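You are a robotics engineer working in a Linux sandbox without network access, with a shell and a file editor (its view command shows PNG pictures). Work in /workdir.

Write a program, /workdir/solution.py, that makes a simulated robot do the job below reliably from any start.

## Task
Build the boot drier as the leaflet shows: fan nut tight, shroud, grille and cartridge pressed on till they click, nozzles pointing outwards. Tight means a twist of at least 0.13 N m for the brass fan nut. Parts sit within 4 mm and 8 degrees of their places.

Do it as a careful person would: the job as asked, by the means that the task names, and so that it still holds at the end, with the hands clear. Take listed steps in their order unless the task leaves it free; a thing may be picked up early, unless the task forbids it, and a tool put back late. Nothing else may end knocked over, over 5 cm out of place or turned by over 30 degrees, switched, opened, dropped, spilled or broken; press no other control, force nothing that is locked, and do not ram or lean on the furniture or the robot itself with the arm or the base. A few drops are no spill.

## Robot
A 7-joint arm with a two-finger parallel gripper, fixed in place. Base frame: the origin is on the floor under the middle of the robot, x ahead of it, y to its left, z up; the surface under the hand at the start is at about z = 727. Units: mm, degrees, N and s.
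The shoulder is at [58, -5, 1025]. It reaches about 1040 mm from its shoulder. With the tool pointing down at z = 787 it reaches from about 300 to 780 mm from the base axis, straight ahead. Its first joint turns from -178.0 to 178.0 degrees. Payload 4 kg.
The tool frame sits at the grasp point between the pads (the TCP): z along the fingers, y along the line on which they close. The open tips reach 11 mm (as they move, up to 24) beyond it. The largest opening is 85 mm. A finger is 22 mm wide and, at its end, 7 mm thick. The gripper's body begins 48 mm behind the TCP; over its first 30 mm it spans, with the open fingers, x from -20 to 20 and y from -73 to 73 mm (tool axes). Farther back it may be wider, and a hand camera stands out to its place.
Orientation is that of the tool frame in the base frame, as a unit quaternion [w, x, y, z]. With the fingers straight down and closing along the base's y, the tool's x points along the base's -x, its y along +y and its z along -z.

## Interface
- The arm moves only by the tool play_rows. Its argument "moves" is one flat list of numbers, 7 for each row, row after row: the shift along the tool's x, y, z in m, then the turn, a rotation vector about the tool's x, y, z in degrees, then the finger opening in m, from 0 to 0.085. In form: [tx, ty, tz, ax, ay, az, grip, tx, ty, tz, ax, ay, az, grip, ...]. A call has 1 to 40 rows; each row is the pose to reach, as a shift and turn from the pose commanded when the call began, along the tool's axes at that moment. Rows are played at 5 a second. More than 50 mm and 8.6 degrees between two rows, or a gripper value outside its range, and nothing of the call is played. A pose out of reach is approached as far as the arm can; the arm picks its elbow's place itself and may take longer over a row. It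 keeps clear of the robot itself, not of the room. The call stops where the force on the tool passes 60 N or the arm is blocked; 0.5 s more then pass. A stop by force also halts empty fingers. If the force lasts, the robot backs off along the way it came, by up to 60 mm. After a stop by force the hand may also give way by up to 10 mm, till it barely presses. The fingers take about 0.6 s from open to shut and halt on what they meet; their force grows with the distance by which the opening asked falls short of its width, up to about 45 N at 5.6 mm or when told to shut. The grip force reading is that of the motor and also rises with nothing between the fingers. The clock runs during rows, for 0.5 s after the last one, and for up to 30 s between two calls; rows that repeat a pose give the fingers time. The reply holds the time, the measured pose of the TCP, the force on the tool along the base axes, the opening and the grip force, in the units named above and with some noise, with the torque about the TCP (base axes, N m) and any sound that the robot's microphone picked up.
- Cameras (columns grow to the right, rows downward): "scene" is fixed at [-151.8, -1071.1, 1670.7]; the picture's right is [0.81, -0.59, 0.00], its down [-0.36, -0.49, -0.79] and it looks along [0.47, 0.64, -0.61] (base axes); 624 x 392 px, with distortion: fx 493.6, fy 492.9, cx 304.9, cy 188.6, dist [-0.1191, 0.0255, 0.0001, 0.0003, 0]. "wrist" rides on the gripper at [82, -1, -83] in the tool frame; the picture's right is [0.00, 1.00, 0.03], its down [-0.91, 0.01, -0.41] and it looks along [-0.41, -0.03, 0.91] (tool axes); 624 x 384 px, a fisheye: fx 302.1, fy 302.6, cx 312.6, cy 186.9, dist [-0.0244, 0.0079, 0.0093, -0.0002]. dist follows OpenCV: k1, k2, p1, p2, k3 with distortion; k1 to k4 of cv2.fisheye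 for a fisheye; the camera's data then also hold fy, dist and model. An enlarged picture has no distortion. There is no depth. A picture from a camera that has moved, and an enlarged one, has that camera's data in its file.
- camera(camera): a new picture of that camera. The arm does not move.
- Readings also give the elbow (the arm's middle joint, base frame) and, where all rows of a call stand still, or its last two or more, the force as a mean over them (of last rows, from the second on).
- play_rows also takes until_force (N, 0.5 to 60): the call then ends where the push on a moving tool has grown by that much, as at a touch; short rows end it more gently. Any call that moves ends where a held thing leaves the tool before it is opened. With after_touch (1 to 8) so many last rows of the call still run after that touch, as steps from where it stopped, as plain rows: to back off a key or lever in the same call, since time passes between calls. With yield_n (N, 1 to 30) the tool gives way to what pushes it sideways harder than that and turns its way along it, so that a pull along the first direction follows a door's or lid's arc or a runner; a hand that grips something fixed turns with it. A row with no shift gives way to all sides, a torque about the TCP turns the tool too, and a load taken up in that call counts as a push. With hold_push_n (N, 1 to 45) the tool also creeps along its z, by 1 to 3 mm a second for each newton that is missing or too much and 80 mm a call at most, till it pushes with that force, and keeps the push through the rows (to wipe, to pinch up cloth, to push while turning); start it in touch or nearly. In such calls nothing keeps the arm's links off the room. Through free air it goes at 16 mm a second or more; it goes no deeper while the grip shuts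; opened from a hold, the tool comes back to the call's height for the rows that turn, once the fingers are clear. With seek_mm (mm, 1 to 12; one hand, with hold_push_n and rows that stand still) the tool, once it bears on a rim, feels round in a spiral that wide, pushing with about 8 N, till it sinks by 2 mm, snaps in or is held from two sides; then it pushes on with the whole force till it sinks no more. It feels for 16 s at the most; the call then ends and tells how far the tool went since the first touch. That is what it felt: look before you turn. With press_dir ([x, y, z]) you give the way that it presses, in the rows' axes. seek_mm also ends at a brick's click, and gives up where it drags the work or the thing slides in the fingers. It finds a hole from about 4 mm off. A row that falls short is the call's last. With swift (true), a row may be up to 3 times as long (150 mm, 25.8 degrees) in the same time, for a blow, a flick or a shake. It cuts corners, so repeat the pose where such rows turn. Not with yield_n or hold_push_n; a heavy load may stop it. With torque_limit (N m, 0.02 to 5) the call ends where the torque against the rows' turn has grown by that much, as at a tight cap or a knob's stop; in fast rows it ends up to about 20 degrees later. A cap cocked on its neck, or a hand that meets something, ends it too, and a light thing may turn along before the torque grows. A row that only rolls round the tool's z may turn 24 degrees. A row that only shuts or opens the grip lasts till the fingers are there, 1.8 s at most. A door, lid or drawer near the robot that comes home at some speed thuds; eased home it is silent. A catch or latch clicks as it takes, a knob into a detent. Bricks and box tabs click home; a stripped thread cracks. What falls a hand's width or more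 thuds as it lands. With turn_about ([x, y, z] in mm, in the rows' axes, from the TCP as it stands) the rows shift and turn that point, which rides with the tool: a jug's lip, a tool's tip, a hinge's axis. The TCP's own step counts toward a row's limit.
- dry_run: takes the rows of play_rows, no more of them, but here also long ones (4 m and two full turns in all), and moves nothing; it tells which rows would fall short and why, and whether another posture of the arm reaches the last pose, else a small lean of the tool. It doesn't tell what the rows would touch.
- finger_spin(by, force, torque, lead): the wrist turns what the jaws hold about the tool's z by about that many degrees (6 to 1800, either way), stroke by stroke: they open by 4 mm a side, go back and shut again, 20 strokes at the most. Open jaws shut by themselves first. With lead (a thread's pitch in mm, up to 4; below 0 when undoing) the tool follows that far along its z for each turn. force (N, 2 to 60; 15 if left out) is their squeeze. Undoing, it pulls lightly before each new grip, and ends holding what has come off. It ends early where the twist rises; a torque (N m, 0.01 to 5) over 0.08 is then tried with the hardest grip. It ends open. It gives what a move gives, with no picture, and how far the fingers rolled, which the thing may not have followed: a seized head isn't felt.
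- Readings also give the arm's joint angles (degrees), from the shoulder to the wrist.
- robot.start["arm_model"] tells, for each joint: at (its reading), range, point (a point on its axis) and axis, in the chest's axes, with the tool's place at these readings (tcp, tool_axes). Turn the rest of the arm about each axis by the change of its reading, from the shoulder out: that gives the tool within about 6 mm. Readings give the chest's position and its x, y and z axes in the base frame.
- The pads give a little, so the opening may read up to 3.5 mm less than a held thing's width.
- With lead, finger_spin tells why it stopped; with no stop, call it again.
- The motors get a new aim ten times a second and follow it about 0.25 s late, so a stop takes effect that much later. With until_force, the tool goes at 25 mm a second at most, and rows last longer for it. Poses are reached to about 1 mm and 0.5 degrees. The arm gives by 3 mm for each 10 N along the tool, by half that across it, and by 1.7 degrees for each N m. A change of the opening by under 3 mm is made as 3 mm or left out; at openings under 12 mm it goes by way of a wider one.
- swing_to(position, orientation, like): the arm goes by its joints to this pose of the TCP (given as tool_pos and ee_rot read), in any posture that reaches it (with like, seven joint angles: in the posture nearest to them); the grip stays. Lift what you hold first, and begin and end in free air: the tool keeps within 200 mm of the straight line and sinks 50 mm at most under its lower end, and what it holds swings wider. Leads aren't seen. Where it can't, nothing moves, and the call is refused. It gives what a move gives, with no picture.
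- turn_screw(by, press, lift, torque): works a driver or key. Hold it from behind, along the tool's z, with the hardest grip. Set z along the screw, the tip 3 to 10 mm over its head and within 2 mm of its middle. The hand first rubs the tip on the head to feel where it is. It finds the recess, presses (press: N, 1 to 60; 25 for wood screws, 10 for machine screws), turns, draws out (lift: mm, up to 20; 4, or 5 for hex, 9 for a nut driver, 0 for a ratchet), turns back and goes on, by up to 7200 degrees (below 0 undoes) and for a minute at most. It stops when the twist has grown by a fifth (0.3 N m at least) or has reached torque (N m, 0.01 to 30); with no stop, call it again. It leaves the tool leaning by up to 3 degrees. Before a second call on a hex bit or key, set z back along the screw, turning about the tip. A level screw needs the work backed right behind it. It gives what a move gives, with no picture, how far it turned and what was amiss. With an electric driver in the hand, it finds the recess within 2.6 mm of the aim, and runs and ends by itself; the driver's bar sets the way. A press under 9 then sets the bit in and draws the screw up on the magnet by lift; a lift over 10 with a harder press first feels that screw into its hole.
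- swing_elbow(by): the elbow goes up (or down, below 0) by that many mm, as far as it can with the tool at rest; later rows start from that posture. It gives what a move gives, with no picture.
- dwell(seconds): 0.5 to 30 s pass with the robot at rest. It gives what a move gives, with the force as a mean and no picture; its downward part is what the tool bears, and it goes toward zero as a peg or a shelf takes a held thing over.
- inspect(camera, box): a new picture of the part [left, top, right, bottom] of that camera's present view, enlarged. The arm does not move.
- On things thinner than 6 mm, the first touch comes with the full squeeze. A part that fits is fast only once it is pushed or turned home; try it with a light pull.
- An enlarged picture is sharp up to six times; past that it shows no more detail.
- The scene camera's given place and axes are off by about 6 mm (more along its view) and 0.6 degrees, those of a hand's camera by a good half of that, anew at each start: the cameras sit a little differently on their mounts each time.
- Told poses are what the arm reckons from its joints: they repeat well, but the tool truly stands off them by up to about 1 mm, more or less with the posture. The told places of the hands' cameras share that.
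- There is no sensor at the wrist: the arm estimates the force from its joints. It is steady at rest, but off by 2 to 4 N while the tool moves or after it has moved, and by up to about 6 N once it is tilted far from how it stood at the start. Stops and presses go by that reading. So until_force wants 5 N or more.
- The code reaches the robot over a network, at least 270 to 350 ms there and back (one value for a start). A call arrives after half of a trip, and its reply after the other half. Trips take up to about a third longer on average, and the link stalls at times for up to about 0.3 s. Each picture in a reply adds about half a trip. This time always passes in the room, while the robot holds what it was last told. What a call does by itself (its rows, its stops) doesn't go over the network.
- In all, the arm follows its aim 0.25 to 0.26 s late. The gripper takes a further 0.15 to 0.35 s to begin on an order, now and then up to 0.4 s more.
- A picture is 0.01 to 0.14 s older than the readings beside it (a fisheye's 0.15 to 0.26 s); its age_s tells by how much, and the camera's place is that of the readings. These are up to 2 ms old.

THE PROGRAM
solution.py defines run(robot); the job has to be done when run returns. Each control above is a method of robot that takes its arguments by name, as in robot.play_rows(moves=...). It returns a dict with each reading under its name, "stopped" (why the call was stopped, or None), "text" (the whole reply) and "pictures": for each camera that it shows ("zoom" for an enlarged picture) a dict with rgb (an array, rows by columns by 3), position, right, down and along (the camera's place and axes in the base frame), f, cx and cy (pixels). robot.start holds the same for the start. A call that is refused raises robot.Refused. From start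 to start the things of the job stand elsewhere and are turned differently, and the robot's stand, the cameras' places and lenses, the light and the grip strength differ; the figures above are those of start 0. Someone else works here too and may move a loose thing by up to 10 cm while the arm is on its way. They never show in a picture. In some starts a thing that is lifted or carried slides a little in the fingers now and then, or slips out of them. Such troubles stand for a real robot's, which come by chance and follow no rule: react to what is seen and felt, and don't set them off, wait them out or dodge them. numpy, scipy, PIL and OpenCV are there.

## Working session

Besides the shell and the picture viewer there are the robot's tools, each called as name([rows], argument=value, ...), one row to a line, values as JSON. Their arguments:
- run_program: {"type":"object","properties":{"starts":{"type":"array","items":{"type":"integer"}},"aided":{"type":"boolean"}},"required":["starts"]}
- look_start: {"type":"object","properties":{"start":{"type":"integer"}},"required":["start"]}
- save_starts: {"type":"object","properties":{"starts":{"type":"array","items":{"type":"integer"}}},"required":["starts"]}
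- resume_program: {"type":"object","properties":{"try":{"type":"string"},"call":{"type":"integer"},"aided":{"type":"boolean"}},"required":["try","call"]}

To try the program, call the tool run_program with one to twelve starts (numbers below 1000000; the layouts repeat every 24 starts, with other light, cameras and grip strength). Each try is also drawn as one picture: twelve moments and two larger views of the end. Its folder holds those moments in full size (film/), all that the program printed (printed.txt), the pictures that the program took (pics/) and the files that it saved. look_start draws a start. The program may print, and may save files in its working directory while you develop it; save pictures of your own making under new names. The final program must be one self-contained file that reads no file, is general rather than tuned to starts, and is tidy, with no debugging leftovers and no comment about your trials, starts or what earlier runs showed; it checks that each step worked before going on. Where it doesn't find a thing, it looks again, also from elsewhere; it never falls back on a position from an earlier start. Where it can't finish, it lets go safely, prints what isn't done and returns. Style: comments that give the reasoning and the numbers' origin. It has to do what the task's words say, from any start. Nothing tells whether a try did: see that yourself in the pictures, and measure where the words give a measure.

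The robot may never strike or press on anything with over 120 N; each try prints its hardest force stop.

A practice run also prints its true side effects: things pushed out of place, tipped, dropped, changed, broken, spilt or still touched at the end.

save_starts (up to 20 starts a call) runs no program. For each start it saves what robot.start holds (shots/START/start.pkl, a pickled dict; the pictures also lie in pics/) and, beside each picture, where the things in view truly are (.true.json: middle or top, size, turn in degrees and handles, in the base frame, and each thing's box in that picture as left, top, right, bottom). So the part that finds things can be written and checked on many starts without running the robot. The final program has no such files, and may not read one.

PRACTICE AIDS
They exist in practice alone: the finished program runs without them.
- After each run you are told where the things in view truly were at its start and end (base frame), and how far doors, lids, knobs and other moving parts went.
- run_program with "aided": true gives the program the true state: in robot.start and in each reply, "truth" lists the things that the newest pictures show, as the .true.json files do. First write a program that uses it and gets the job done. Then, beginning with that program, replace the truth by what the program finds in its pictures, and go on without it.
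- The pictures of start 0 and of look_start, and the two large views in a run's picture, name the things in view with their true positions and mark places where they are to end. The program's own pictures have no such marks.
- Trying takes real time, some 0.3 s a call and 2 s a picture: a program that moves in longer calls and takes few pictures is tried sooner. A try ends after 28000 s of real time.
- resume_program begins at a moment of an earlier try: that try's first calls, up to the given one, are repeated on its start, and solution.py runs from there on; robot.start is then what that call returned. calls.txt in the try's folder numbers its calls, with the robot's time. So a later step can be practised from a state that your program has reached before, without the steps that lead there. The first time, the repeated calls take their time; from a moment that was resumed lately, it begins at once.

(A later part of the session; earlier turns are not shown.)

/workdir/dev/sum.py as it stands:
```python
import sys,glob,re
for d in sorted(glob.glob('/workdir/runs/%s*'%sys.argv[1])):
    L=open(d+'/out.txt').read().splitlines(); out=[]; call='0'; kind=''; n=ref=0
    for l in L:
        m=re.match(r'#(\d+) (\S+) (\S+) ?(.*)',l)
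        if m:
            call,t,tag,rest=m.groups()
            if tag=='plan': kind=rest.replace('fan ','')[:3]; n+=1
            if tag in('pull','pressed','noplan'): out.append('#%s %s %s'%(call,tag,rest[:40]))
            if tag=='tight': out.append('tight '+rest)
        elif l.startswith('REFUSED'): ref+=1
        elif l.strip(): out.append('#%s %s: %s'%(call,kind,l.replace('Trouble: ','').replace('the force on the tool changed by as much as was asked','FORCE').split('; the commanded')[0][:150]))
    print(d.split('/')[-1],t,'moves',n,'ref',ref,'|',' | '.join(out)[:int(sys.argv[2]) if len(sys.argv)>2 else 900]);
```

run_program(starts=[140,141,142,143,144,146,147,148,149,150,152,157])

```text
start 140: the program ran to its end; ended at 4087 s after 1922 calls; force stops 0; side effects: none; picture: runs/028_start140/film.png
truly, at the start (base frame, mm): boot drier base middle [672.0, -196.0, 794.0], turned -3.0 degrees; grey drip dish middle [541.0, 226.0, 756.0], turned 157.0 degrees; long white duct middle [625.0, 9.0, 806.0], turned -144.0 degrees; short yellow duct middle [674.0, 347.0, 772.0], turned 134.0 degrees; orange nozzle middle [686.0, -382.0, 798.0], turned -91.0 degrees; grey drip dish middle [543.0, 109.0, 756.0], turned 83.0 degrees; long white duct middle [693.0, 202.0, 806.0], turned 89.0 degrees; short yellow duct middle [612.0, 396.0, 752.0], turned -121.0 degrees; orange nozzle middle [611.0, -381.0, 798.0], turned -91.0 degrees; grey drip dish middle [414.0, 285.0, 756.0], turned -148.0 degrees; long white duct middle [622.0, 133.0, 806.0], turned 89.0 degrees; orange nozzle middle [621.0, -503.0, 765.0], turned -90.0 degrees; grey drip dish middle [425.0, 103.0, 756.0], turned 177.0 degrees; long white duct middle [623.0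, 203.0, 806.0], turned 89.0 degrees; orange nozzle middle [417.0, -476.0, 765.0], turned 120.0 degrees; black fan rotor middle [538.0, 2.0, 761.0], turned 127.0 degrees
truly, at the end (base frame, mm): boot drier base middle [682.0, -191.0, 794.0], turned -1.0 degrees; grey drip dish middle [579.0, -144.0, 809.0], turned 179.0 degrees; long white duct middle [581.0, -144.0, 860.0], turned 179.0 degrees; short yellow duct middle [580.0, -233.0, 934.0], turned 89.0 degrees; orange nozzle middle [809.0, -239.0, 945.0], turned -2.0 degrees; grey drip dish middle [788.0, -149.0, 805.0], turned -1.0 degrees; long white duct middle [788.0, -149.0, 856.0], turned -1.0 degrees; short yellow duct middle [583.0, -144.0, 934.0], turned 89.0 degrees; orange nozzle middle [812.0, -150.0, 945.0], turned -2.0 degrees; grey drip dish middle [578.0, -234.0, 809.0], turned 179.0 degrees; long white duct middle [579.0, -233.0, 860.0], turned 89.0 degrees; orange nozzle middle [560.0, -232.0, 1001.0], turned 179.0 degrees; grey drip dish middle [786.0, -239.0, 805.0], turned -1.0 degrees; long white duct middle [786.0, -238.0, 856.0], turned -2.0 degrees; orange nozzle middle [77.0, -205.0, 63.0], turned -149.0 degrees; green fan shroud middle [684.0, -163.0, 833.0], turned -108.0 degrees

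start 141: the program ran to its end; ended at 4880 s after 2063 calls; force stops 0; side effects: bd grille on the floor; picture: runs/028_start141/film.png
truly, at the start (base frame, mm): boot drier base middle [653.0, 21.0, 796.0], turned 49.0 degrees; grey drip dish middle [493.0, 350.0, 756.0], turned 103.0 degrees; long white duct middle [662.0, 249.0, 806.0], turned 93.0 degrees; short yellow duct middle [585.0, 385.0, 784.0], turned 93.0 degrees; orange nozzle middle [777.0, -269.0, 757.0], turned 107.0 degrees; grey drip dish middle [519.0, 227.0, 756.0], turned 13.0 degrees; long white duct middle [655.0, 389.0, 806.0], turned 93.0 degrees; short yellow duct middle [659.0, 319.0, 784.0], turned 93.0 degrees; orange nozzle middle [616.0, -264.0, 798.0], turned 126.0 degrees; grey drip dish middle [322.0, 318.0, 751.0], turned -49.0 degrees; long white duct middle [592.0, 246.0, 806.0], turned 93.0 degrees; orange nozzle middle [363.0, -324.0, 760.0], turned 69.0 degrees; grey drip dish middle [428.0, 228.0, 756.0], turned 85.0 degrees; long white duct middle [607.0, 525.0, 752.0], turned -168.0 degrees; orange nozzle middle [531.0, -310.0, 765.0], turned 42.0 degrees; black fan rotor middle [444.0, 129.0, 761.0], turned 42.0 degrees
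truly, at the end (base frame, mm): boot drier base middle [653.0, 21.0, 796.0], turned 49.0 degrees; grey drip dish middle [493.0, 350.0, 756.0], turned 103.0 degrees; long white duct middle [662.0, 249.0, 806.0], turned 93.0 degrees; short yellow duct middle [585.0, 385.0, 784.0], turned 93.0 degrees; orange nozzle middle [777.0, -269.0, 757.0], turned 107.0 degrees; grey drip dish middle [519.0, 227.0, 756.0], turned 13.0 degrees; long white duct middle [655.0, 389.0, 806.0], turned 93.0 degrees; short yellow duct middle [659.0, 319.0, 784.0], turned 93.0 degrees; orange nozzle middle [612.0, -250.0, 773.0], turned 91.0 degrees; grey drip dish middle [322.0, 318.0, 751.0], turned -49.0 degrees; long white duct middle [592.0, 246.0, 806.0], turned 93.0 degrees; orange nozzle middle [362.0, -324.0, 760.0], turned 69.0 degrees; grey drip dish middle [428.0, 228.0, 756.0], turned 85.0 degrees; long white duct middle [607.0, 525.0, 752.0], turned -168.0 degrees; orange nozzle middle [531.0, -310.0, 765.0], turned 42.0 degrees; white air filter middle [632.0, 40.0, 863.0], turned -109.0 degrees

start 142: the program ran to its end; ended at 1925 s after 862 calls; force stops 0; side effects: none; picture: runs/028_start142/film.png
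truly, at the start (base frame, mm): boot drier base middle [667.0, 42.0, 790.0], turned -94.0 degrees; grey drip dish middle [501.0, 456.0, 750.0], turned -150.0 degrees; long white duct middle [676.0, 256.0, 800.0], turned -149.0 degrees; short yellow duct middle [570.0, 382.0, 778.0], turned 151.0 degrees; orange nozzle middle [810.0, -232.0, 755.0], turned 78.0 degrees; grey drip dish middle [551.0, 266.0, 750.0], turned -92.0 degrees; long white duct middle [693.0, 371.0, 800.0], turned 94.0 degrees; short yellow duct middle [618.0, 435.0, 778.0], turned 94.0 degrees; orange nozzle middle [663.0, -217.0, 792.0], turned -86.0 degrees; grey drip dish middle [405.0, 376.0, 750.0], turned -64.0 degrees; long white duct middle [629.0, 296.0, 800.0], turned 94.0 degrees; orange nozzle middle [610.0, -312.0, 759.0], turned -171.0 degrees; grey drip dish middle [445.0, 281.0, 750.0], turned 105.0 degrees; long white duct middle [644.0, 490.0, 800.0], turned -164.0 degrees; orange nozzle middle [458.0, -329.0, 759.0], turned 44.0 degrees; black fan rotor middle [464.0, 185.0, 755.0], turned -136.0 degrees
truly, at the end (base frame, mm): boot drier base middle [668.0, 43.0, 790.0], turned -94.0 degrees; grey drip dish middle [719.0, 144.0, 803.0], turned -94.0 degrees; long white duct middle [629.0, 150.0, 854.0], turned 176.0 degrees; short yellow duct middle [630.0, 150.0, 928.0], turned -95.0 degrees; orange nozzle middle [615.0, -80.0, 943.0], turned -94.0 degrees; grey drip dish middle [616.0, -58.0, 803.0], turned 86.0 degrees; long white duct middle [719.0, 144.0, 854.0], turned 87.0 degrees; short yellow duct middle [720.0, 143.0, 928.0], turned 87.0 degrees; orange nozzle middle [721.0, 165.0, 995.0], turned 87.0 degrees; grey drip dish middle [706.0, -64.0, 803.0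], turned -94.0 degrees; long white duct middle [706.0, -64.0, 854.0], turned -93.0 degrees; orange nozzle middle [705.0, -86.0, 943.0], turned -93.0 degrees; grey drip dish middle [630.0, 150.0, 803.0], turned 86.0 degrees; long white duct middle [616.0, -58.0, 854.0], turned 86.0 degrees; orange nozzle middle [632.0, 172.0, 995.0], turned 85.0 degrees; white air filter middle [696.0, 41.0, 857.0], turned 164.0 degrees

start 143: the program ran to its end; ended at 1688 s after 777 calls; force stops 0; side effects: none; picture: runs/028_start143/film.png
truly, at the start (base frame, mm): boot drier base middle [619.0, -68.0, 799.0], turned -95.0 degrees; grey drip dish middle [469.0, 273.0, 759.0], turned 112.0 degrees; long white duct middle [642.0, 158.0, 809.0], turned 96.0 degrees; short yellow duct middle [523.0, 329.0, 787.0], turned -147.0 degrees; orange nozzle middle [785.0, -346.0, 762.0], turned -167.0 degrees; grey drip dish middle [495.0, 116.0, 759.0], turned 128.0 degrees; long white duct middle [634.0, 227.0, 809.0], turned 96.0 degrees; short yellow duct middle [556.0, 289.0, 787.0], turned 96.0 degrees; orange nozzle middle [625.0, -362.0, 802.0], turned -84.0 degrees; grey drip dish middle [377.0, 253.0, 759.0], turned 117.0 degrees; long white duct middle [572.0, 150.0, 809.0], turned 96.0 degrees; orange nozzle middle [535.0, -333.0, 777.0], turned 99.0 degrees; grey drip dish middle [381.0, 111.0, 759.0], turned 128.0 degrees; long white duct middle [564.0, 220.0, 809.0], turned 96.0 degrees; orange nozzle middle [663.0, -461.0, 768.0], turned -121.0 degrees; black fan rotor middle [424.0, -49.0, 764.0], turned 12.0 degrees
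truly, at the end (base frame, mm): boot drier base middle [619.0, -68.0, 799.0], turned -95.0 degrees; grey drip dish middle [583.0, 39.0, 812.0], turned 85.0 degrees; long white duct middle [583.0, 39.0, 863.0], turned 85.0 degrees; short yellow duct middle [583.0, 39.0, 937.0], turned -94.0 degrees; orange nozzle middle [585.0, 61.0, 1004.0], turned 86.0 degrees; grey drip dish middle [566.0, -168.0, 812.0], turned 85.0 degrees; long white duct middle [673.0, 31.0, 863.0], turned 85.0 degrees; short yellow duct middle [673.0, 31.0, 937.0], turned -5.0 degrees; orange nozzle middle [653.0, -197.0, 952.0], turned -95.0 degrees; grey drip dish middle [656.0, -175.0, 812.0], turned 85.0 degrees; long white duct middle [566.0, -168.0, 863.0], turned 85.0 degrees; orange nozzle middle [674.0, 53.0, 1004.0], turned 85.0 degrees; grey drip dish middle [673.0, 32.0, 812.0], turned -95.0 degrees; long white duct middle [655.0, -176.0, 863.0], turned 85.0 degrees; orange nozzle middle [564.0, -190.0, 952.0], turned -95.0 degrees; white air filter middle [648.0, -71.0, 866.0], turned -131.0 degrees

start 144: the program ran to its end; ended at 2125 s after 971 calls; force stops 0; side effects: none; picture: runs/028_start144/film.png
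truly, at the start (base frame, mm): boot drier base middle [602.0, -201.0, 787.0], turned -95.0 degrees; grey drip dish middle [500.0, 166.0, 747.0], turned -141.0 degrees; long white duct middle [759.0, 21.0, 785.0], turned 178.0 degrees; short yellow duct middle [549.0, 346.0, 743.0], turned 70.0 degrees; orange nozzle middle [649.0, -565.0, 756.0], turned -159.0 degrees; grey drip dish middle [516.0, 15.0, 747.0], turned -136.0 degrees; long white duct middle [671.0, 111.0, 797.0], turned 87.0 degrees; short yellow duct middle [609.0, 236.0, 775.0], turned -38.0 degrees; orange nozzle middle [519.0, -508.0, 756.0], turned -138.0 degrees; grey drip dish middle [373.0, 225.0, 746.0], turned -131.0 degrees; long white duct middle [598.0, 45.0, 797.0], turned 87.0 degrees; orange nozzle middle [491.0, -465.0, 789.0], turned -93.0 degrees; grey drip dish middle [378.0, 80.0, 747.0], turned 64.0 degrees; long white duct middle [601.0, 115.0, 797.0], turned 87.0 degrees; orange nozzle middle [343.0, -449.0, 756.0], turned 125.0 degrees; black fan rotor middle [409.0, -133.0, 752.0], turned -113.0 degrees
truly, at the end (base frame, mm): boot drier base middle [602.0, -201.0, 787.0], turned -95.0 degrees; grey drip dish middle [637.0, -309.0, 800.0], turned -95.0 degrees; long white duct middle [567.0, -94.0, 851.0], turned 85.0 degrees; short yellow duct middle [566.0, -94.0, 925.0], turned -95.0 degrees; orange nozzle middle [659.0, -80.0, 992.0], turned 85.0 degrees; grey drip dish middle [566.0, -94.0, 800.0], turned 85.0 degrees; long white duct middle [656.0, -101.0, 851.0], turned 85.0 degrees; short yellow duct middle [657.0, -102.0, 925.0], turned -95.0 degrees; orange nozzle middle [568.0, -72.0, 992.0], turned 85.0 degrees; grey drip dish middle [548.0, -300.0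, 800.0], turned -95.0 degrees; long white duct middle [548.0, -300.0, 851.0], turned 85.0 degrees; orange nozzle middle [636.0, -330.0, 940.0], turned -95.0 degrees; grey drip dish middle [656.0, -102.0, 800.0], turned 85.0 degrees; long white duct middle [638.0, -309.0, 851.0], turned 85.0 degrees; orange nozzle middle [546.0, -322.0, 940.0], turned -95.0 degrees; white air filter middle [629.0, -204.0, 854.0], turned -176.0 degrees

start 146: the program ran to its end; ended at 1954 s after 870 calls; force stops 0; side effects: the hand isn't clear of bd nozzle1; picture: runs/028_start146/film.png
truly, at the start (base frame, mm): boot drier base middle [636.0, -144.0, 780.0], turned -82.0 degrees; grey drip dish middle [540.0, 213.0, 740.0], turned 76.0 degrees; long white duct middle [801.0, 93.0, 778.0], turned 80.0 degrees; short yellow duct middle [703.0, 160.0, 768.0], turned 90.0 degrees; orange nozzle middle [750.0, -436.0, 749.0], turned 95.0 degrees; grey drip dish middle [544.0, 75.0, 740.0], turned -61.0 degrees; long white duct middle [634.0, 89.0, 790.0], turned 90.0 degrees; short yellow duct middle [568.0, 278.0, 768.0], turned -173.0 degrees; orange nozzle middle [631.0, -425.0, 783.0], turned -90.0 degrees; grey drip dish middle [446.0, 213.0, 740.0], turned 152.0 degrees; long white duct middle [703.0, 230.0, 790.0], turned 90.0 degrees; orange nozzle middle [518.0, -461.0, 749.0], turned -127.0 degrees; grey drip dish middle [363.0, 96.0, 728.0], turned -82.0 degrees; long white duct middle [658.0, 283.0, 790.0], turned 56.0 degrees; orange nozzle middle [404.0, -451.0, 749.0], turned 101.0 degrees; black fan rotor middle [475.0, -12.0, 745.0], turned -147.0 degrees
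truly, at the end (base frame, mm): boot drier base middle [636.0, -144.0, 780.0], turned -82.0 degrees; grey drip dish middle [666.0, -35.0, 793.0], turned -82.0 degrees; long white duct middle [577.0, -48.0, 844.0], turned 9.0 degrees; short yellow duct middle [666.0, -35.0, 918.0], turned 99.0 degrees; orange nozzle middle [574.0, -26.0, 986.0], turned 99.0 degrees; grey drip dish middle [607.0, -253.0, 793.0], turned -81.0 degrees; long white duct middle [666.0, -34.0, 844.0], turned 9.0 degrees; short yellow duct middle [577.0, -48.0, 918.0], turned 99.0 degrees; orange nozzle middle [699.0, -262.0, 934.0], turned -82.0 degrees; grey drip dish middle [696.0, -240.0, 793.0], turned -82.0 degrees; long white duct middle [696.0, -240.0, 844.0], turned 98.0 degrees; orange nozzle middle [611.0, -275.0, 934.0], turned -81.0 degrees; grey drip dish middle [577.0, -47.0, 793.0], turned -82.0 degrees; long white duct middle [607.0, -254.0, 844.0], turned 99.0 degrees; orange nozzle middle [663.0, -13.0, 986.0], turned 99.0 degrees; white air filter middle [665.0, -140.0, 848.0], turned -2.0 degrees

start 147: the program ran to its end; ended at 2114 s after 961 calls; force stops 0; side effects: none; picture: runs/028_start147/film.png
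truly, at the start (base frame, mm): boot drier base middle [715.0, 0.0, 780.0], turned -73.0 degrees; grey drip dish middle [586.0, 325.0, 740.0], turned 129.0 degrees; long white duct middle [682.0, 191.0, 790.0], turned -109.0 degrees; short yellow duct middle [706.0, 457.0, 756.0], turned 156.0 degrees; orange nozzle middle [886.0, -313.0, 746.0], turned 104.0 degrees; grey drip dish middle [465.0, 78.0, 737.0], turned 56.0 degrees; long white duct middle [622.0, 448.0, 778.0], turned -178.0 degrees; short yellow duct middle [693.0, 243.0, 768.0], turned 96.0 degrees; orange nozzle middle [740.0, -269.0, 783.0], turned -84.0 degrees; grey drip dish middle [449.0, 368.0, 740.0], turned 130.0 degrees; long white duct middle [679.0, 382.0, 790.0], turned 96.0 degrees; orange nozzle middle [652.0, -363.0, 749.0], turned -68.0 degrees; grey drip dish middle [430.0, 199.0, 728.0], turned -80.0 degrees; long white duct middle [686.0, 312.0, 790.0], turned 96.0 degrees; orange nozzle middle [608.0, -277.0, 783.0], turned 116.0 degrees; black fan rotor middle [571.0, 150.0, 745.0], turned 161.0 degrees
truly, at the end (base frame, mm): boot drier base middle [717.0, 6.0, 780.0], turned -73.0 degrees; grey drip dish middle [790.0, -80.0, 793.0], turned -73.0 degrees; long white duct middle [644.0, 93.0, 844.0], turned -163.0 degrees; short yellow duct middle [644.0, 93.0, 918.0], turned 107.0 degrees; orange nozzle middle [711.0, -127.0, 933.0], turned -73.0 degrees; grey drip dish middle [704.0, -106.0, 793.0], turned 107.0 degrees; long white duct middle [704.0, -106.0, 844.0], turned -163.0 degrees; short yellow duct middle [730.0, 119.0, 918.0], turned 108.0 degrees; orange nozzle middle [796.0, -101.0, 933.0], turned -74.0 degrees; grey drip dish middle [730.0, 118.0,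 793.0], turned 107.0 degrees; long white duct middle [790.0, -81.0, 844.0], turned 107.0 degrees; orange nozzle middle [723.0, 140.0, 985.0], turned 108.0 degrees; grey drip dish middle [644.0, 92.0, 793.0], turned -73.0 degrees; long white duct middle [730.0, 119.0, 844.0], turned 108.0 degrees; orange nozzle middle [638.0, 114.0, 985.0], turned 107.0 degrees; white air filter middle [743.0, 14.0, 848.0], turned -1.0 degrees

start 148: the program ran to its end; ended at 2091 s after 926 calls; force stops 0; side effects: none; picture: runs/028_start148/film.png
truly, at the start (base frame, mm): boot drier base middle [732.0, -102.0, 794.0], turned 103.0 degrees; grey drip dish middle [516.0, 306.0, 754.0], turned -81.0 degrees; long white duct middle [800.0, 148.0, 792.0], turned -12.0 degrees; short yellow duct middle [681.0, 366.0, 782.0], turned -142.0 degrees; orange nozzle middle [830.0, -373.0, 763.0], turned 157.0 degrees; grey drip dish middle [533.0, 157.0, 754.0], turned 31.0 degrees; long white duct middle [667.0, 245.0, 804.0], turned 102.0 degrees; short yellow duct middle [598.0, 230.0, 782.0], turned 102.0 degrees; orange nozzle middle [712.0, -343.0, 797.0], turned -78.0 degrees; grey drip dish middle [410.0, 286.0, 754.0], turned 57.0 degrees; long white duct middle [613.0, 162.0, 804.0], turned 102.0 degrees; orange nozzle middle [615.0, -443.0, 763.0], turned -39.0 degrees; grey drip dish middle [431.0, 132.0, 754.0], turned -81.0 degrees; long white duct middle [584.0, 299.0, 804.0], turned 102.0 degrees; orange nozzle middle [423.0, -369.0, 751.0], turned -39.0 degrees; black fan rotor middle [551.0, -46.0, 759.0], turned -84.0 degrees
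truly, at the end (base frame, mm): boot drier base middle [732.0, -102.0, 794.0], turned 103.0 degrees; grey drip dish middle [665.0, -11.0, 807.0], turned -77.0 degrees; long white duct middle [665.0, -12.0, 858.0], turned 103.0 degrees; short yellow duct middle [712.0, -214.0, 932.0], turned -167.0 degrees; orange nozzle middle [660.0, 10.0, 947.0], turned 103.0 degrees; grey drip dish middle [712.0, -214.0, 807.0], turned -77.0 degrees; long white duct middle [752.0, 9.0, 858.0], turned 103.0 degrees; short yellow duct middle [799.0, -193.0, 932.0], turned 13.0 degrees; orange nozzle middle [805.0, -215.0, 999.0], turned -76.0 degrees; grey drip dish middle [752.0, 9.0, 807.0], turned -77.0 degrees; long white duct middle [712.0, -214.0, 858.0], turned 104.0 degrees; orange nozzle middle [747.0, 30.0, 947.0], turned 103.0 degrees; grey drip dish middle [799.0, -193.0, 807.0], turned -77.0 degrees; long white duct middle [800.0, -193.0, 858.0], turned 13.0 degrees; orange nozzle middle [717.0, -235.0, 999.0], turned -77.0 degrees; white air filter middle [706.0, -108.0, 861.0], turned 37.0 degrees

start 149: the program ran to its end; ended at 1850 s after 866 calls; force stops 0; side effects: none; picture: runs/028_start149/film.png
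truly, at the start (base frame, mm): boot drier base middle [722.0, -62.0, 787.0], turned -14.0 degrees; grey drip dish middle [637.0, 399.0, 749.0], turned -2.0 degrees; long white duct middle [865.0, 322.0, 799.0], turned -26.0 degrees; short yellow duct middle [700.0, 79.0, 777.0], turned -96.0 degrees; orange nozzle middle [809.0, -316.0, 746.0], turned 70.0 degrees; grey drip dish middle [661.0, 179.0, 749.0], turned 159.0 degrees; long white duct middle [827.0, 219.0, 799.0], turned 74.0 degrees; short yellow duct middle [803.0, 348.0, 777.0], turned 38.0 degrees; orange nozzle middle [775.0, -406.0, 746.0], turned -66.0 degrees; grey drip dish middle [457.0, 321.0, 737.0], turned -27.0 degrees; long white duct middle [741.0, 171.0, 799.0], turned 165.0 degrees; orange nozzle middle [498.0, -341.0, 758.0], turned 10.0 degrees; grey drip dish middle [557.0, 223.0, 749.0], turned -149.0 degrees; long white duct middle [719.0, 254.0, 799.0], turned 80.0 degrees; orange nozzle middle [375.0, -343.0, 758.0], turned -63.0 degrees; black fan rotor middle [566.0, 104.0, 754.0], turned -180.0 degrees
truly, at the end (base frame, mm): boot drier base middle [723.0, -62.0, 787.0], turned -14.0 degrees; grey drip dish middle [814.0, -131.0, 798.0], turned -14.0 degrees; long white duct middle [613.0, -81.0, 853.0], turned -14.0 degrees; short yellow duct middle [636.0, 6.0, 927.0], turned -104.0 degrees; orange nozzle middle [594.0, -77.0, 994.0], turned 166.0 degrees; grey drip dish middle [835.0, -44.0, 799.0], turned 166.0 degrees; long white duct middle [836.0, -44.0, 850.0], turned 76.0 degrees; short yellow duct middle [614.0, -81.0, 927.0], turned -14.0 degrees; orange nozzle middle [616.0, 11.0, 994.0], turned 166.0 degrees; grey drip dish middle [634.0, 7.0, 802.0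], turned 166.0 degrees; long white duct middle [814.0, -131.0, 849.0], turned 76.0 degrees; orange nozzle middle [837.0, -137.0, 938.0], turned -14.0 degrees; grey drip dish middle [612.0, -81.0, 802.0], turned 166.0 degrees; long white duct middle [635.0, 6.0, 853.0], turned 76.0 degrees; orange nozzle middle [859.0, -50.0, 938.0], turned -14.0 degrees; white air filter middle [731.0, -35.0, 854.0], turned 157.0 degrees

start 150: the program ran to its end; ended at 3293 s after 1457 calls; force stops 0; side effects: none; picture: runs/028_start150/film.png
truly, at the start (base frame, mm): boot drier base middle [647.0, -202.0, 786.0], turned 77.0 degrees; grey drip dish middle [501.0, 280.0, 746.0], turned 82.0 degrees; long white duct middle [624.0, -2.0, 796.0], turned 72.0 degrees; short yellow duct middle [639.0, 256.0, 774.0], turned -63.0 degrees; orange nozzle middle [603.0, -482.0, 755.0], turned -166.0 degrees; grey drip dish middle [529.0, 72.0, 746.0], turned -123.0 degrees; long white duct middle [682.0, 136.0, 796.0], turned 84.0 degrees; short yellow duct middle [639.0, 371.0, 742.0], turned 154.0 degrees; orange nozzle middle [537.0, -435.0, 788.0], turned -97.0 degrees; grey drip dish middle [436.0, 169.0, 746.0], turned 160.0 degrees; long white duct middle [604.0, 75.0, 796.0], turned 83.0 degrees; orange nozzle middle [462.0, -426.0, 788.0], turned -97.0 degrees; grey drip dish middle [342.0, 79.0, 741.0], turned 134.0 degrees; long white duct middle [612.0, 145.0, 796.0], turned 83.0 degrees; orange nozzle middle [388.0, -504.0, 755.0], turned -115.0 degrees; black fan rotor middle [416.0, -246.0, 751.0], turned 177.0 degrees
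truly, at the end (base frame, mm): boot drier base middle [645.0, -202.0, 786.0], turned 77.0 degrees; grey drip dish middle [667.0, -314.0, 799.0], turned -103.0 degrees; long white duct middle [624.0, -91.0, 850.0], turned 77.0 degrees; short yellow duct middle [666.0, -314.0, 924.0], turned -13.0 degrees; orange nozzle middle [629.0, -70.0, 939.0], turned 78.0 degrees; grey drip dish middle [579.0, -294.0, 799.0], turned 78.0 degrees; long white duct middle [712.0, -111.0, 850.0], turned -13.0 degrees; short yellow duct middle [578.0, -294.0, 924.0], turned -13.0 degrees; orange nozzle middle [717.0, -89.0, 939.0], turned 77.0 degrees; grey drip dish middle [711.0, -111.0, 799.0], turned -103.0 degrees; long white duct middle [579.0, -294.0, 850.0], turned 77.0 degrees; orange nozzle middle [661.0, -335.0, 991.0], turned -103.0 degrees; grey drip dish middle [625.0, -91.0, 799.0], turned -103.0 degrees; long white duct middle [667.0, -314.0, 850.0], turned 78.0 degrees; orange nozzle middle [574.0, -316.0, 991.0], turned -103.0 degrees; white air filter middle [618.0, -195.0, 853.0], turned 104.0 degrees

start 152: the program ran to its end; ended at 2552 s after 1107 calls; force stops 0; side effects: none; picture: runs/028_start152/film.png
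truly, at the start (base frame, mm): boot drier base middle [724.0, -29.0, 796.0], turned 77.0 degrees; grey drip dish middle [576.0, 327.0, 758.0], turned -16.0 degrees; long white duct middle [868.0, 215.0, 754.0], turned -143.0 degrees; short yellow duct middle [641.0, 210.0, 786.0], turned -4.0 degrees; orange nozzle middle [769.0, -310.0, 755.0], turned 116.0 degrees; grey drip dish middle [550.0, 213.0, 758.0], turned 80.0 degrees; long white duct middle [609.0, 424.0, 796.0], turned -84.0 degrees; short yellow duct middle [700.0, 496.0, 754.0], turned 54.0 degrees; orange nozzle middle [592.0, -302.0, 801.0], turned -95.0 degrees; grey drip dish middle [426.0, 359.0, 758.0], turned -60.0 degrees; long white duct middle [723.0, 343.0, 808.0], turned 85.0 degrees; orange nozzle middle [343.0, -269.0, 763.0], turned 18.0 degrees; grey drip dish middle [394.0, 229.0, 755.0], turned 42.0 degrees; long white duct middle [647.0, 280.0, 808.0], turned 85.0 degrees; orange nozzle middle [546.0, -353.0, 769.0], turned -44.0 degrees; black fan rotor middle [504.0, -166.0, 763.0], turned -127.0 degrees
truly, at the end (base frame, mm): boot drier base middle [726.0, -29.0, 796.0], turned 77.0 degrees; grey drip dish middle [748.0, -141.0, 807.0], turned -103.0 degrees; long white duct middle [663.0, -121.0, 864.0], turned -103.0 degrees; short yellow duct middle [755.0, -142.0, 932.0], turned -103.0 degrees; orange nozzle middle [666.0, -143.0, 1005.0], turned -103.0 degrees; grey drip dish middle [794.0, 62.0, 806.0], turned -103.0 degrees; long white duct middle [710.0, 82.0, 862.0], turned -103.0 degrees; short yellow duct middle [667.0, -121.0, 937.0], turned -13.0 degrees; orange nozzle middle [754.0, -163.0, 999.0], turned -104.0 degrees; grey drip dish middle [707.0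, 82.0, 811.0], turned 77.0 degrees; long white duct middle [797.0, 61.0, 856.0], turned 77.0 degrees; orange nozzle middle [808.0, 82.0, 945.0], turned 77.0 degrees; grey drip dish middle [660.0, -121.0, 813.0], turned -103.0 degrees; long white duct middle [751.0, -141.0, 858.0], turned 77.0 degrees; orange nozzle middle [720.0, 102.0, 951.0], turned 77.0 degrees; white air filter middle [704.0, -24.0, 865.0], turned 36.0 degrees

start 157: the program ran to its end; ended at 4330 s after 1891 calls; force stops 0; side effects: none; picture: runs/028_start157/film.png
truly, at the start (base frame, mm): boot drier base middle [751.0, -135.0, 792.0], turned -109.0 degrees; grey drip dish middle [564.0, 204.0, 752.0], turned 124.0 degrees; long white duct middle [805.0, 117.0, 790.0], turned -28.0 degrees; short yellow duct middle [654.0, 109.0, 780.0], turned 92.0 degrees; orange nozzle middle [824.0, -408.0, 755.0], turned 73.0 degrees; grey drip dish middle [543.0, 86.0, 752.0], turned -109.0 degrees; long white duct middle [570.0, 294.0, 802.0], turned 25.0 degrees; short yellow duct middle [698.0, 296.0, 780.0], turned -87.0 degrees; orange nozzle middle [663.0, -405.0, 794.0], turned -88.0 degrees; grey drip dish middle [409.0, 248.0, 749.0], turned -13.0 degrees; long white duct middle [720.0, 251.0, 802.0], turned 92.0 degrees; orange nozzle middle [572.0, -444.0, 761.0], turned -152.0 degrees; grey drip dish middle [400.0, 96.0, 748.0], turned 132.0 degrees; long white duct middle [652.0, 179.0, 802.0], turned 92.0 degrees; orange nozzle middle [416.0, -452.0, 755.0], turned -12.0 degrees; black fan rotor middle [590.0, -3.0, 757.0], turned 76.0 degrees
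truly, at the end (base frame, mm): boot drier base middle [751.0, -135.0, 792.0], turned -109.0 degrees; grey drip dish middle [743.0, -22.0, 805.0], turned 71.0 degrees; long white duct middle [743.0, -22.0, 856.0], turned 71.0 degrees; short yellow duct middle [828.0, -53.0, 930.0], turned 161.0 degrees; orange nozzle middle [666.0, -239.0, 945.0], turned -110.0 degrees; grey drip dish middle [759.0, -248.0, 805.0], turned 71.0 degrees; long white duct middle [674.0, -218.0, 856.0], turned 70.0 degrees; short yellow duct middle [743.0, -22.0, 930.0], turned 161.0 degrees; orange nozzle middle [835.0, -31.0, 997.0], turned 70.0 degrees; grey drip dish middle [827.0, -52.0, 805.0], turned 71.0 degrees; long white duct middle [828.0, -52.0, 856.0], turned -19.0 degrees; orange nozzle middle [751.0, -269.0, 945.0], turned -109.0 degrees; grey drip dish middle [674.0, -219.0, 805.0], turned -110.0 degrees; long white duct middle [759.0, -248.0, 856.0], turned 71.0 degrees; orange nozzle middle [751.0, -1.0, 997.0], turned 70.0 degrees; white air filter middle [778.0, -144.0, 859.0], turned 42.0 degrees
```

```bash
cd /workdir && cp -r src old/src028 && python dev/sum.py 028 1500
```

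```text
028_start140 4087s/4687 moves 26 ref 0 | tight 2070 [] | #251 shr: the shroud is not where it was seen | #321 gri: the grille has slipped out of the fingers | #406 car: the hand has met something on its way | #845 noz: the nozzle has slipped out of the fingers | #932 noplan nozzle | #1042 noplan nozzle | #1042 noz: no nozzle was found that the hand can take | #1042 noplan nozzle | #1131 noplan nozzle | #1131 noz: no nozzle was found that the hand can take | #1131 noplan nozzle | #1234 noplan nozzle | #1234 noz: no nozzle was found that the hand can take | #1234 noplan nozzle | #1337 noplan nozzle | #1337 noz: no nozzle was found that the hand can take | #1337 noplan nozzle | #1467 noplan nozzle | #1467 noz: no nozzle was found that the hand can take | #1467 noplan nozzle | #1542 noplan nozzle | #1542 noz: no nozzle was found that the hand can take | #1542 noplan nozzle | #1655 noplan nozzle | #1655 noz: no nozzle was found that the hand can take | #1655 noplan nozzle | #1775 noplan nozzle | #1775 noz: no nozzle was found that the hand can take | #1775 noplan nozzle | #1852 noplan nozzle | #1852 noz: no nozzle was found that the hand can take | #1852 noplan nozzle | #1919 noplan nozzle | #1919 noz: no nozzle was found that the hand can take | #1919 noz: Giving up: too many tries | #1919 noz: Not fitted: nozzle.
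028_start141 4880s/4586 moves 7 ref 47 | #239 rot: the fan rotor is not where it was seen | tight 2160 [] | #507 gri: the grille has slipped out of the fingers | #523 noplan grille | #779 noplan grille | #779 gri: no grille was found that the hand can take | #779 noplan grille | #927 noplan grille | #927 gri: no grille was found that the hand can take | #927 noplan grille | #1077 noplan grille | #1077 gri: no grille was found that the hand can take | #1077 noplan grille | #1229 noplan grille | #1229 gri: no grille was found that the hand can take | #1229 noplan grille | #1385 noplan grille | #1385 gri: no grille was found that the hand can take | #1385 noplan grille | #1535 noplan grille | #1535 gri: no grille was found that the hand can take | #1535 noplan grille | #1696 noplan grille | #1696 gri: no grille was found that the hand can take | #1696 noplan grille | #1853 noplan grille | #1853 gri: no grille was found that the hand can take | #1853 noplan grille | #2012 gri: the grille is not where it was seen | #2012 gri: Giving up: too many tries | #2012 gri: Not fitted: grille, cartridge, drip dish, drip dish, drip dish, drip dish, long duct, long duct, long duct, long duct, short duct, short duct, nozzle,
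028_start142 1925s/2440 moves 23 ref 0 | tight 2070 [] | #859 noz: The boot drier is built.
028_start143 1688s/2294 moves 21 ref 0 | tight 2160 [] | #775 noz: The boot drier is built.
028_start144 2125s/2769 moves 25 ref 0 | #130 nut: the fan nut is not where it was seen | tight 2070 [] | #379 pressed -2.22 ['snap'] | #379 gri: stopped in row 3: the held thing left the tool | #416 pressed 0.13 [] | #969 noz: The boot drier is built.
028_start146 1954s/2465 moves 24 ref 0 | tight 2070 [] | #867 noz: The boot drier is built.
028_start147 2114s/2646 moves 23 ref 0 | tight 2340 [] | #736 noz: the nozzle is not where it was seen | #895 noplan nozzle | #957 noz: The boot drier is built.
028_start148 2090s/2722 moves 25 ref 0 | tight 2070 [] | #688 noz: the fingers did not get the nozzle | #924 noz: The boot drier is built.
028_start149 1850s/2333 moves 25 ref 0 | tight 2070 [] | #308 gri: the grille is not where it was seen | #428 dri: the drip dish is not where it was seen | #864 noz: The boot drier is built.
028_start150 3292s/3610 moves 29 ref 0 | #187 nut: the fan nut is not where it was seen | #200 noplan fan nut | #273 nut: the fan nut is not where it was seen | #286 noplan fan nut | #371 nut: the fan nut is not where it was seen | #390 nut: the fan nut is not where it was seen | #403 noplan fan nut | #574 noplan fan nut | #574 nut: no fan nut was found that the hand can take | #574 noplan fan nut | #621 nut: the hand has met something on its way | #637 noplan fan nut | tight 2070 [] | #1454 noz: The boot drier is built.
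028_start152 2552s/3150 moves 30 ref 0 | tight 2160 [] | #470 dri: the drip dish is not where it was seen | #1104 noz: The boot drier is built.
028_start157 4330s/4687 moves 51 ref 1 | tight 2160 [] | #335 car: the cartridge has slipped out of the fingers | #372 car: the cartridge has slipped out of the fingers | #1101 noz: the moves lead nowhere | #1546 noz: the moves lead nowhere | #1888 noz: The boot drier is built.
```

View /workdir/runs/028_start140/film.png

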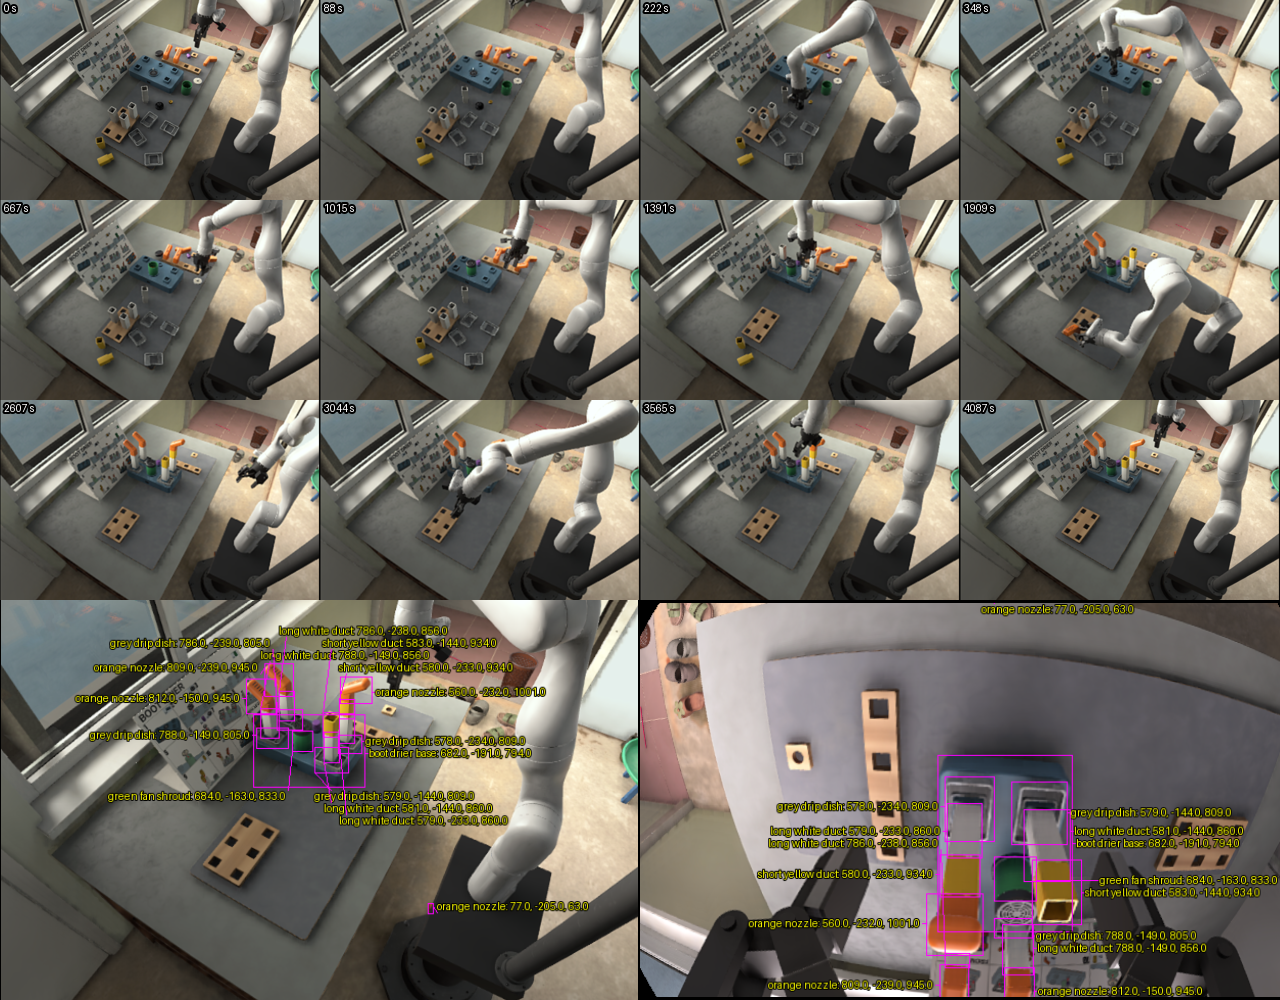

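```bash
cd /workdir && ls -ld --time-style=full-iso runs/027_* runs/028_* | cut -c30-; ls -l --time-style=full-iso runs/028_start143 | head -20 | cut -c23-; cat runs/028_start143/printed.txt | head; grep -n -B12 -A6 "nozzle has slipped" runs/028_start140/out.txt | cut -c1-200;  awk '$1>=828 && $1<=848' runs/028_start140/moves.txt | cut -c1-330
```

```text
6 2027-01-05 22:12:25.297216803 +0000 runs/027_start121
6 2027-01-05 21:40:01.289123867 +0000 runs/027_start123
6 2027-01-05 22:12:27.545216910 +0000 runs/027_start124
6 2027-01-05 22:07:03.893201438 +0000 runs/027_start127
6 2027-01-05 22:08:31.833205642 +0000 runs/027_start129
6 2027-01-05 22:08:49.269206475 +0000 runs/027_start130
6 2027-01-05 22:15:43.917226298 +0000 runs/027_start131
6 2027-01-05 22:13:24.973219656 +0000 runs/027_start133
6 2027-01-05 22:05:48.001197810 +0000 runs/027_start137
6 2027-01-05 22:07:08.793201672 +0000 runs/027_start139
6 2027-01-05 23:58:37.001521410 +0000 runs/028_start140
6 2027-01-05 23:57:11.357517316 +0000 runs/028_start141
6 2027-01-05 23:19:23.969408921 +0000 runs/028_start142
6 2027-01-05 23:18:57.033407633 +0000 runs/028_start143
6 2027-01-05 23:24:58.325424905 +0000 runs/028_start144
6 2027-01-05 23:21:01.713413593 +0000 runs/028_start146
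6 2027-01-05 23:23:04.861419481 +0000 runs/028_start147
6 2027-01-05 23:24:18.817423016 +0000 runs/028_start148
6 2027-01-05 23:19:22.409408846 +0000 runs/028_start149
6 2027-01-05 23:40:26.365469271 +0000 runs/028_start150
6 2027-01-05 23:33:17.917448789 +0000 runs/028_start152
8 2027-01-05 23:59:23.657523641 +0000 runs/028_start157

nt    16377 1970-01-01 00:00:00.000000000 +0000 calls.txt
nt    67975 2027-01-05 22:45:52.375341576 +0000 d001_pick.jpg
nt   108713 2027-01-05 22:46:20.563079739 +0000 d002_seat.jpg
nt   102683 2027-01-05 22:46:25.793797473 +0000 d003_seat.jpg
nt    87755 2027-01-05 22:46:46.251404567 +0000 d004_done.jpg
nt    67967 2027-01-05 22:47:03.117102729 +0000 d005_pick.jpg
nt    92043 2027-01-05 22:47:34.627050443 +0000 d006_seat.jpg
nt    92133 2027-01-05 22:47:44.142360811 +0000 d007_seat.jpg
nt    80790 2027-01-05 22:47:59.285096446 +0000 d008_done.jpg
nt    95294 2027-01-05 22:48:07.301419541 +0000 d009_pick.jpg
nt    77315 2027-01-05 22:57:52.656369097 +0000 d010_pick.jpg
nt   101542 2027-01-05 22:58:11.734244445 +0000 d011_seat.jpg
nt    98675 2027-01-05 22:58:18.557155232 +0000 d012_seat.jpg
nt    85110 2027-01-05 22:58:44.914453627 +0000 d013_done.jpg
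nt    83545 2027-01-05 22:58:53.906710957 +0000 d014_pick.jpg
nt   111143 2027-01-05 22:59:09.232153823 +0000 d015_seat.jpg
nt   108598 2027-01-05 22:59:14.581545715 +0000 d016_seat.jpg
nt    86261 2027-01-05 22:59:58.765540474 +0000 d017_done.jpg
nt    91038 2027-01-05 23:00:05.841353555 +0000 d018_pick.jpg
182-#810 1738s/2257 plan nozzle 2.58 34 18.93 21.21 56 56 long duct
183-#816 1754s/2268 084_pick v132 0.69 [-0.63  0.73 -0.02] 0.07
184-#824 1770s/2297 held 0.72 [6.65 0.23 4.56] [0.2  6.05 0.06]
185-#824 1770s/2297 085_seat v133 0.76 [-1.33  0.56  0.02] [-0.16 -0.37  0.05]
186-#827 1779s/2309 held 0.73 [ 0.27  0.02 -0.2 ] [0.02 0.3  0.08]
187-#827 1779s/2309 086_seat v134 0.79 [-0. -0.  0.] [-0.05 -0.09 -0.16]
188-#831 1784s/2315 held 0.69 [0.03 0.34 0.17] [-0.11  0.8  -0.4 ]
189-#831 1784s/2315 087_seat v135 0.77 [-0.1   0.26  0.  ] [ 0.01  0.02 -0.17]
190-#833 1789s/2324 off [0.47 0.07 0.3 ] []
191-#838 1796s/2334 088_done v136 0.76 [ 0.98 -1.04  0.01] [-0.57 -0.84 -0.61]
192-#838 1796s/2337 plan nozzle 5.91 32 30.56 59.96 54 54 mat
193-#845 1818s/2349 089_pick v137 0.83 [0.68 0.15 0.26] 0.48
194:Trouble: the nozzle has slipped out of the fingers
195-#863 1859s/2401 update 3 base 0.79 mat 0.67  MISSING ['nozzle']
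196-#863 1859s/2404 plan nozzle 5.83 32 29.15 59.96 54 54 mat
197-#869 1882s/2425 090_pick v141 0.66 [-0.92  0.81 -0.1 ] 0.72
198-#880 1910s/2461 held 0.74 [-0.46  0.47  0.11] [-0.06 -0.7  -0.52]
199-#880 1910s/2462 091_seat v142 0.81 [ 0.8  -0.57  0.05] [ 0.01 -0.    0.12]
200-#884 1915s/2468 held 0.7 [-0.07  0.06 -0.04] [ 0.11 -0.1   0.1 ]
828 1780.8 play_rows {} 1 [ 1.64  0.08  2.6   0.1  -0.39  0.04  0.  ] -> [786.6, -148.2, 1016.4] F [-1.0, -1.2, -2.4] T [0.09, -0.23, 0.15] 33.9 q [  -6.   44.   20.   55.  -25.   57. -155.] {}
829 1782.8 play_rows {'until_force': 10} 6 [13.05 -0.06 23.64  0.    0.    0.    0.  ] -> [786.1, -149.4, 989.0] F [-0.4, 0.2, -1.5] T [-0.02, -0.1, -0.07] 33.9 q [  -6.   44.   19.   59.  -26.   53. -154.] {}
830 1784.1 dwell {'seconds': 0.5}  -> [786.2, -149.4, 989.3] F [-0.5, 0.1, -1.7] T [-0.02, -0.13, -0.06] 33.9 q [  -6.   44.   19.   59.  -26.   53. -154.] {}
832 1785.7 play_rows {} 1 [ 1.91 -0.19  1.11  0.18 -0.78  0.56  0.  ] -> [784.4, -149.1, 987.2] F [-0.9, -2.4, 0.3] T [0.21, 0.01, 0.15] 33.9 q [  -5.   43.   20.   61.  -26.   50. -154.] {}
833 1788.9 play_rows {'until_force': 8} 12 [13.38 -0.11 23.45  0.    0.    0.    0.  ] -> [784.7, -149.0, 964.5] F [-0.8, -2.0, 3.8] T [0.3, 0.13, 0.15] 33.9 q [  -5.   44.   19.   64.  -27.   47. -152.] {}
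834 1789.9 play_rows {} 1 [-2.28  0.22 -3.63  0.11 -0.23 -0.02  0.  ] -> [784.6, -149.0, 964.5] F [0.0, -1.7, -0.2] T [0.21, 0.01, 0.11] 33.9 q [  -5.   44.   19.   64.  -27.   47. -152.] {}
835 1791.3 play_rows {} 1 [ 0.  0.  0.  0.  0.  0. 56.] -> [784.6, -149.0, 964.3] F [-0.1, -1.5, -0.7] T [0.18, -0.03, 0.11] 56.3 q [  -5.   44.   19.   64.  -27.   47. -152.] {}
836 1794.3 play_rows {'until_force': 30} 11 [ -1.33  -0.36 -54.33   0.     0.     0.    56.  ] -> [759.5, -148.2, 1013.2] F [-0.2, -0.1, -1.7] T [0.04, -0.15, 0.03] 56.3 q [  -5.   39.   20.   65.  -26.   51. -153.] {}
837 1795.6 dwell {'seconds': 0.5}  -> [760.0, -148.7, 1012.5] F [0.0, -0.2, -1.4] T [0.07, -0.11, 0.05] 56.3 q [  -5.   39.   20.   65.  -26.   51. -153.] {}
839 1800.3 play_rows {} 1 [ 0.  0.  0.  0.  0.  0. 54.] -> [760.0, -148.8, 1012.6] F [0.0, -0.3, -1.4] T [0.05, -0.1, 0.03] 53.8 q [  -5.   39.   20.   65.  -26.   51. -153.] {}
840 1806.5 swing_to   -> [676.8, -266.1, 947.6] F [-1.0, -1.2, -0.4] T [0.12, -0.18, 0.16] 53.8 q [-16.  45.  14.  58.  -8.  65. -80.] {}
841 1811.2 swing_to   -> [566.0, -385.8, 913.7] F [-0.7, 0.3, -1.0] T [0.03, -0.03, 0.16] 53.8 q [-28.  52.   7.  52.  10.  78.  -7.] {}
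842 1815.8 swing_to   -> [439.2, -491.1, 903.7] F [-0.5, -0.3, 0.9] T [0.19, -0.13, 0.06] 53.8 q [-39.  59.  -0.  45.  28.  90.  66.] {}
843 1817.2 swing_to   -> [439.3, -490.5, 832.9] F [-1.1, -1.1, -0.2] T [0.13, -0.11, 0.16] 53.8 q [-39.  63.   0.  49.  28.  82.  62.] {}
844 1818.5 dwell {'seconds': 0.5}  -> [439.4, -490.8, 834.0] F [-0.6, -0.3, 0.4] T [0.06, -0.13, 0.17] 53.8 q [-39.  63.   0.  49.  28.  82.  62.] {}
846 1820.0 play_rows {} 1 [ 0.76 -0.16  2.19 -0.3  -0.27  0.25 54.  ] -> [439.3, -490.5, 831.2] F [-0.6, -1.1, 0.6] T [0.23, -0.05, 0.07] 53.8 q [-38.  63.   0.  50.  28.  81.  61.] {}
847 1823.2 play_rows {'until_force': 10} 11 [-0.   -0.   52.25  0.    0.    0.   54.  ] -> [415.2, -503.4, 786.4] F [0.0, 0.6, -0.1] T [-0.03, 0.03, 0.25] 53.8 q [-40.  64.   1.  55.  29.  74.  60.] {}
848 1825.3 play_rows {} 1 [0. 0. 0. 0. 0. 0. 0.] -> [415.3, -503.6, 787.0] F [0.9, 0.5, -0.1] T [-0.05, 0.12, 0.19] 32.0 q [-40.  64.   1.  55.  29.  74.  60.] {}
```

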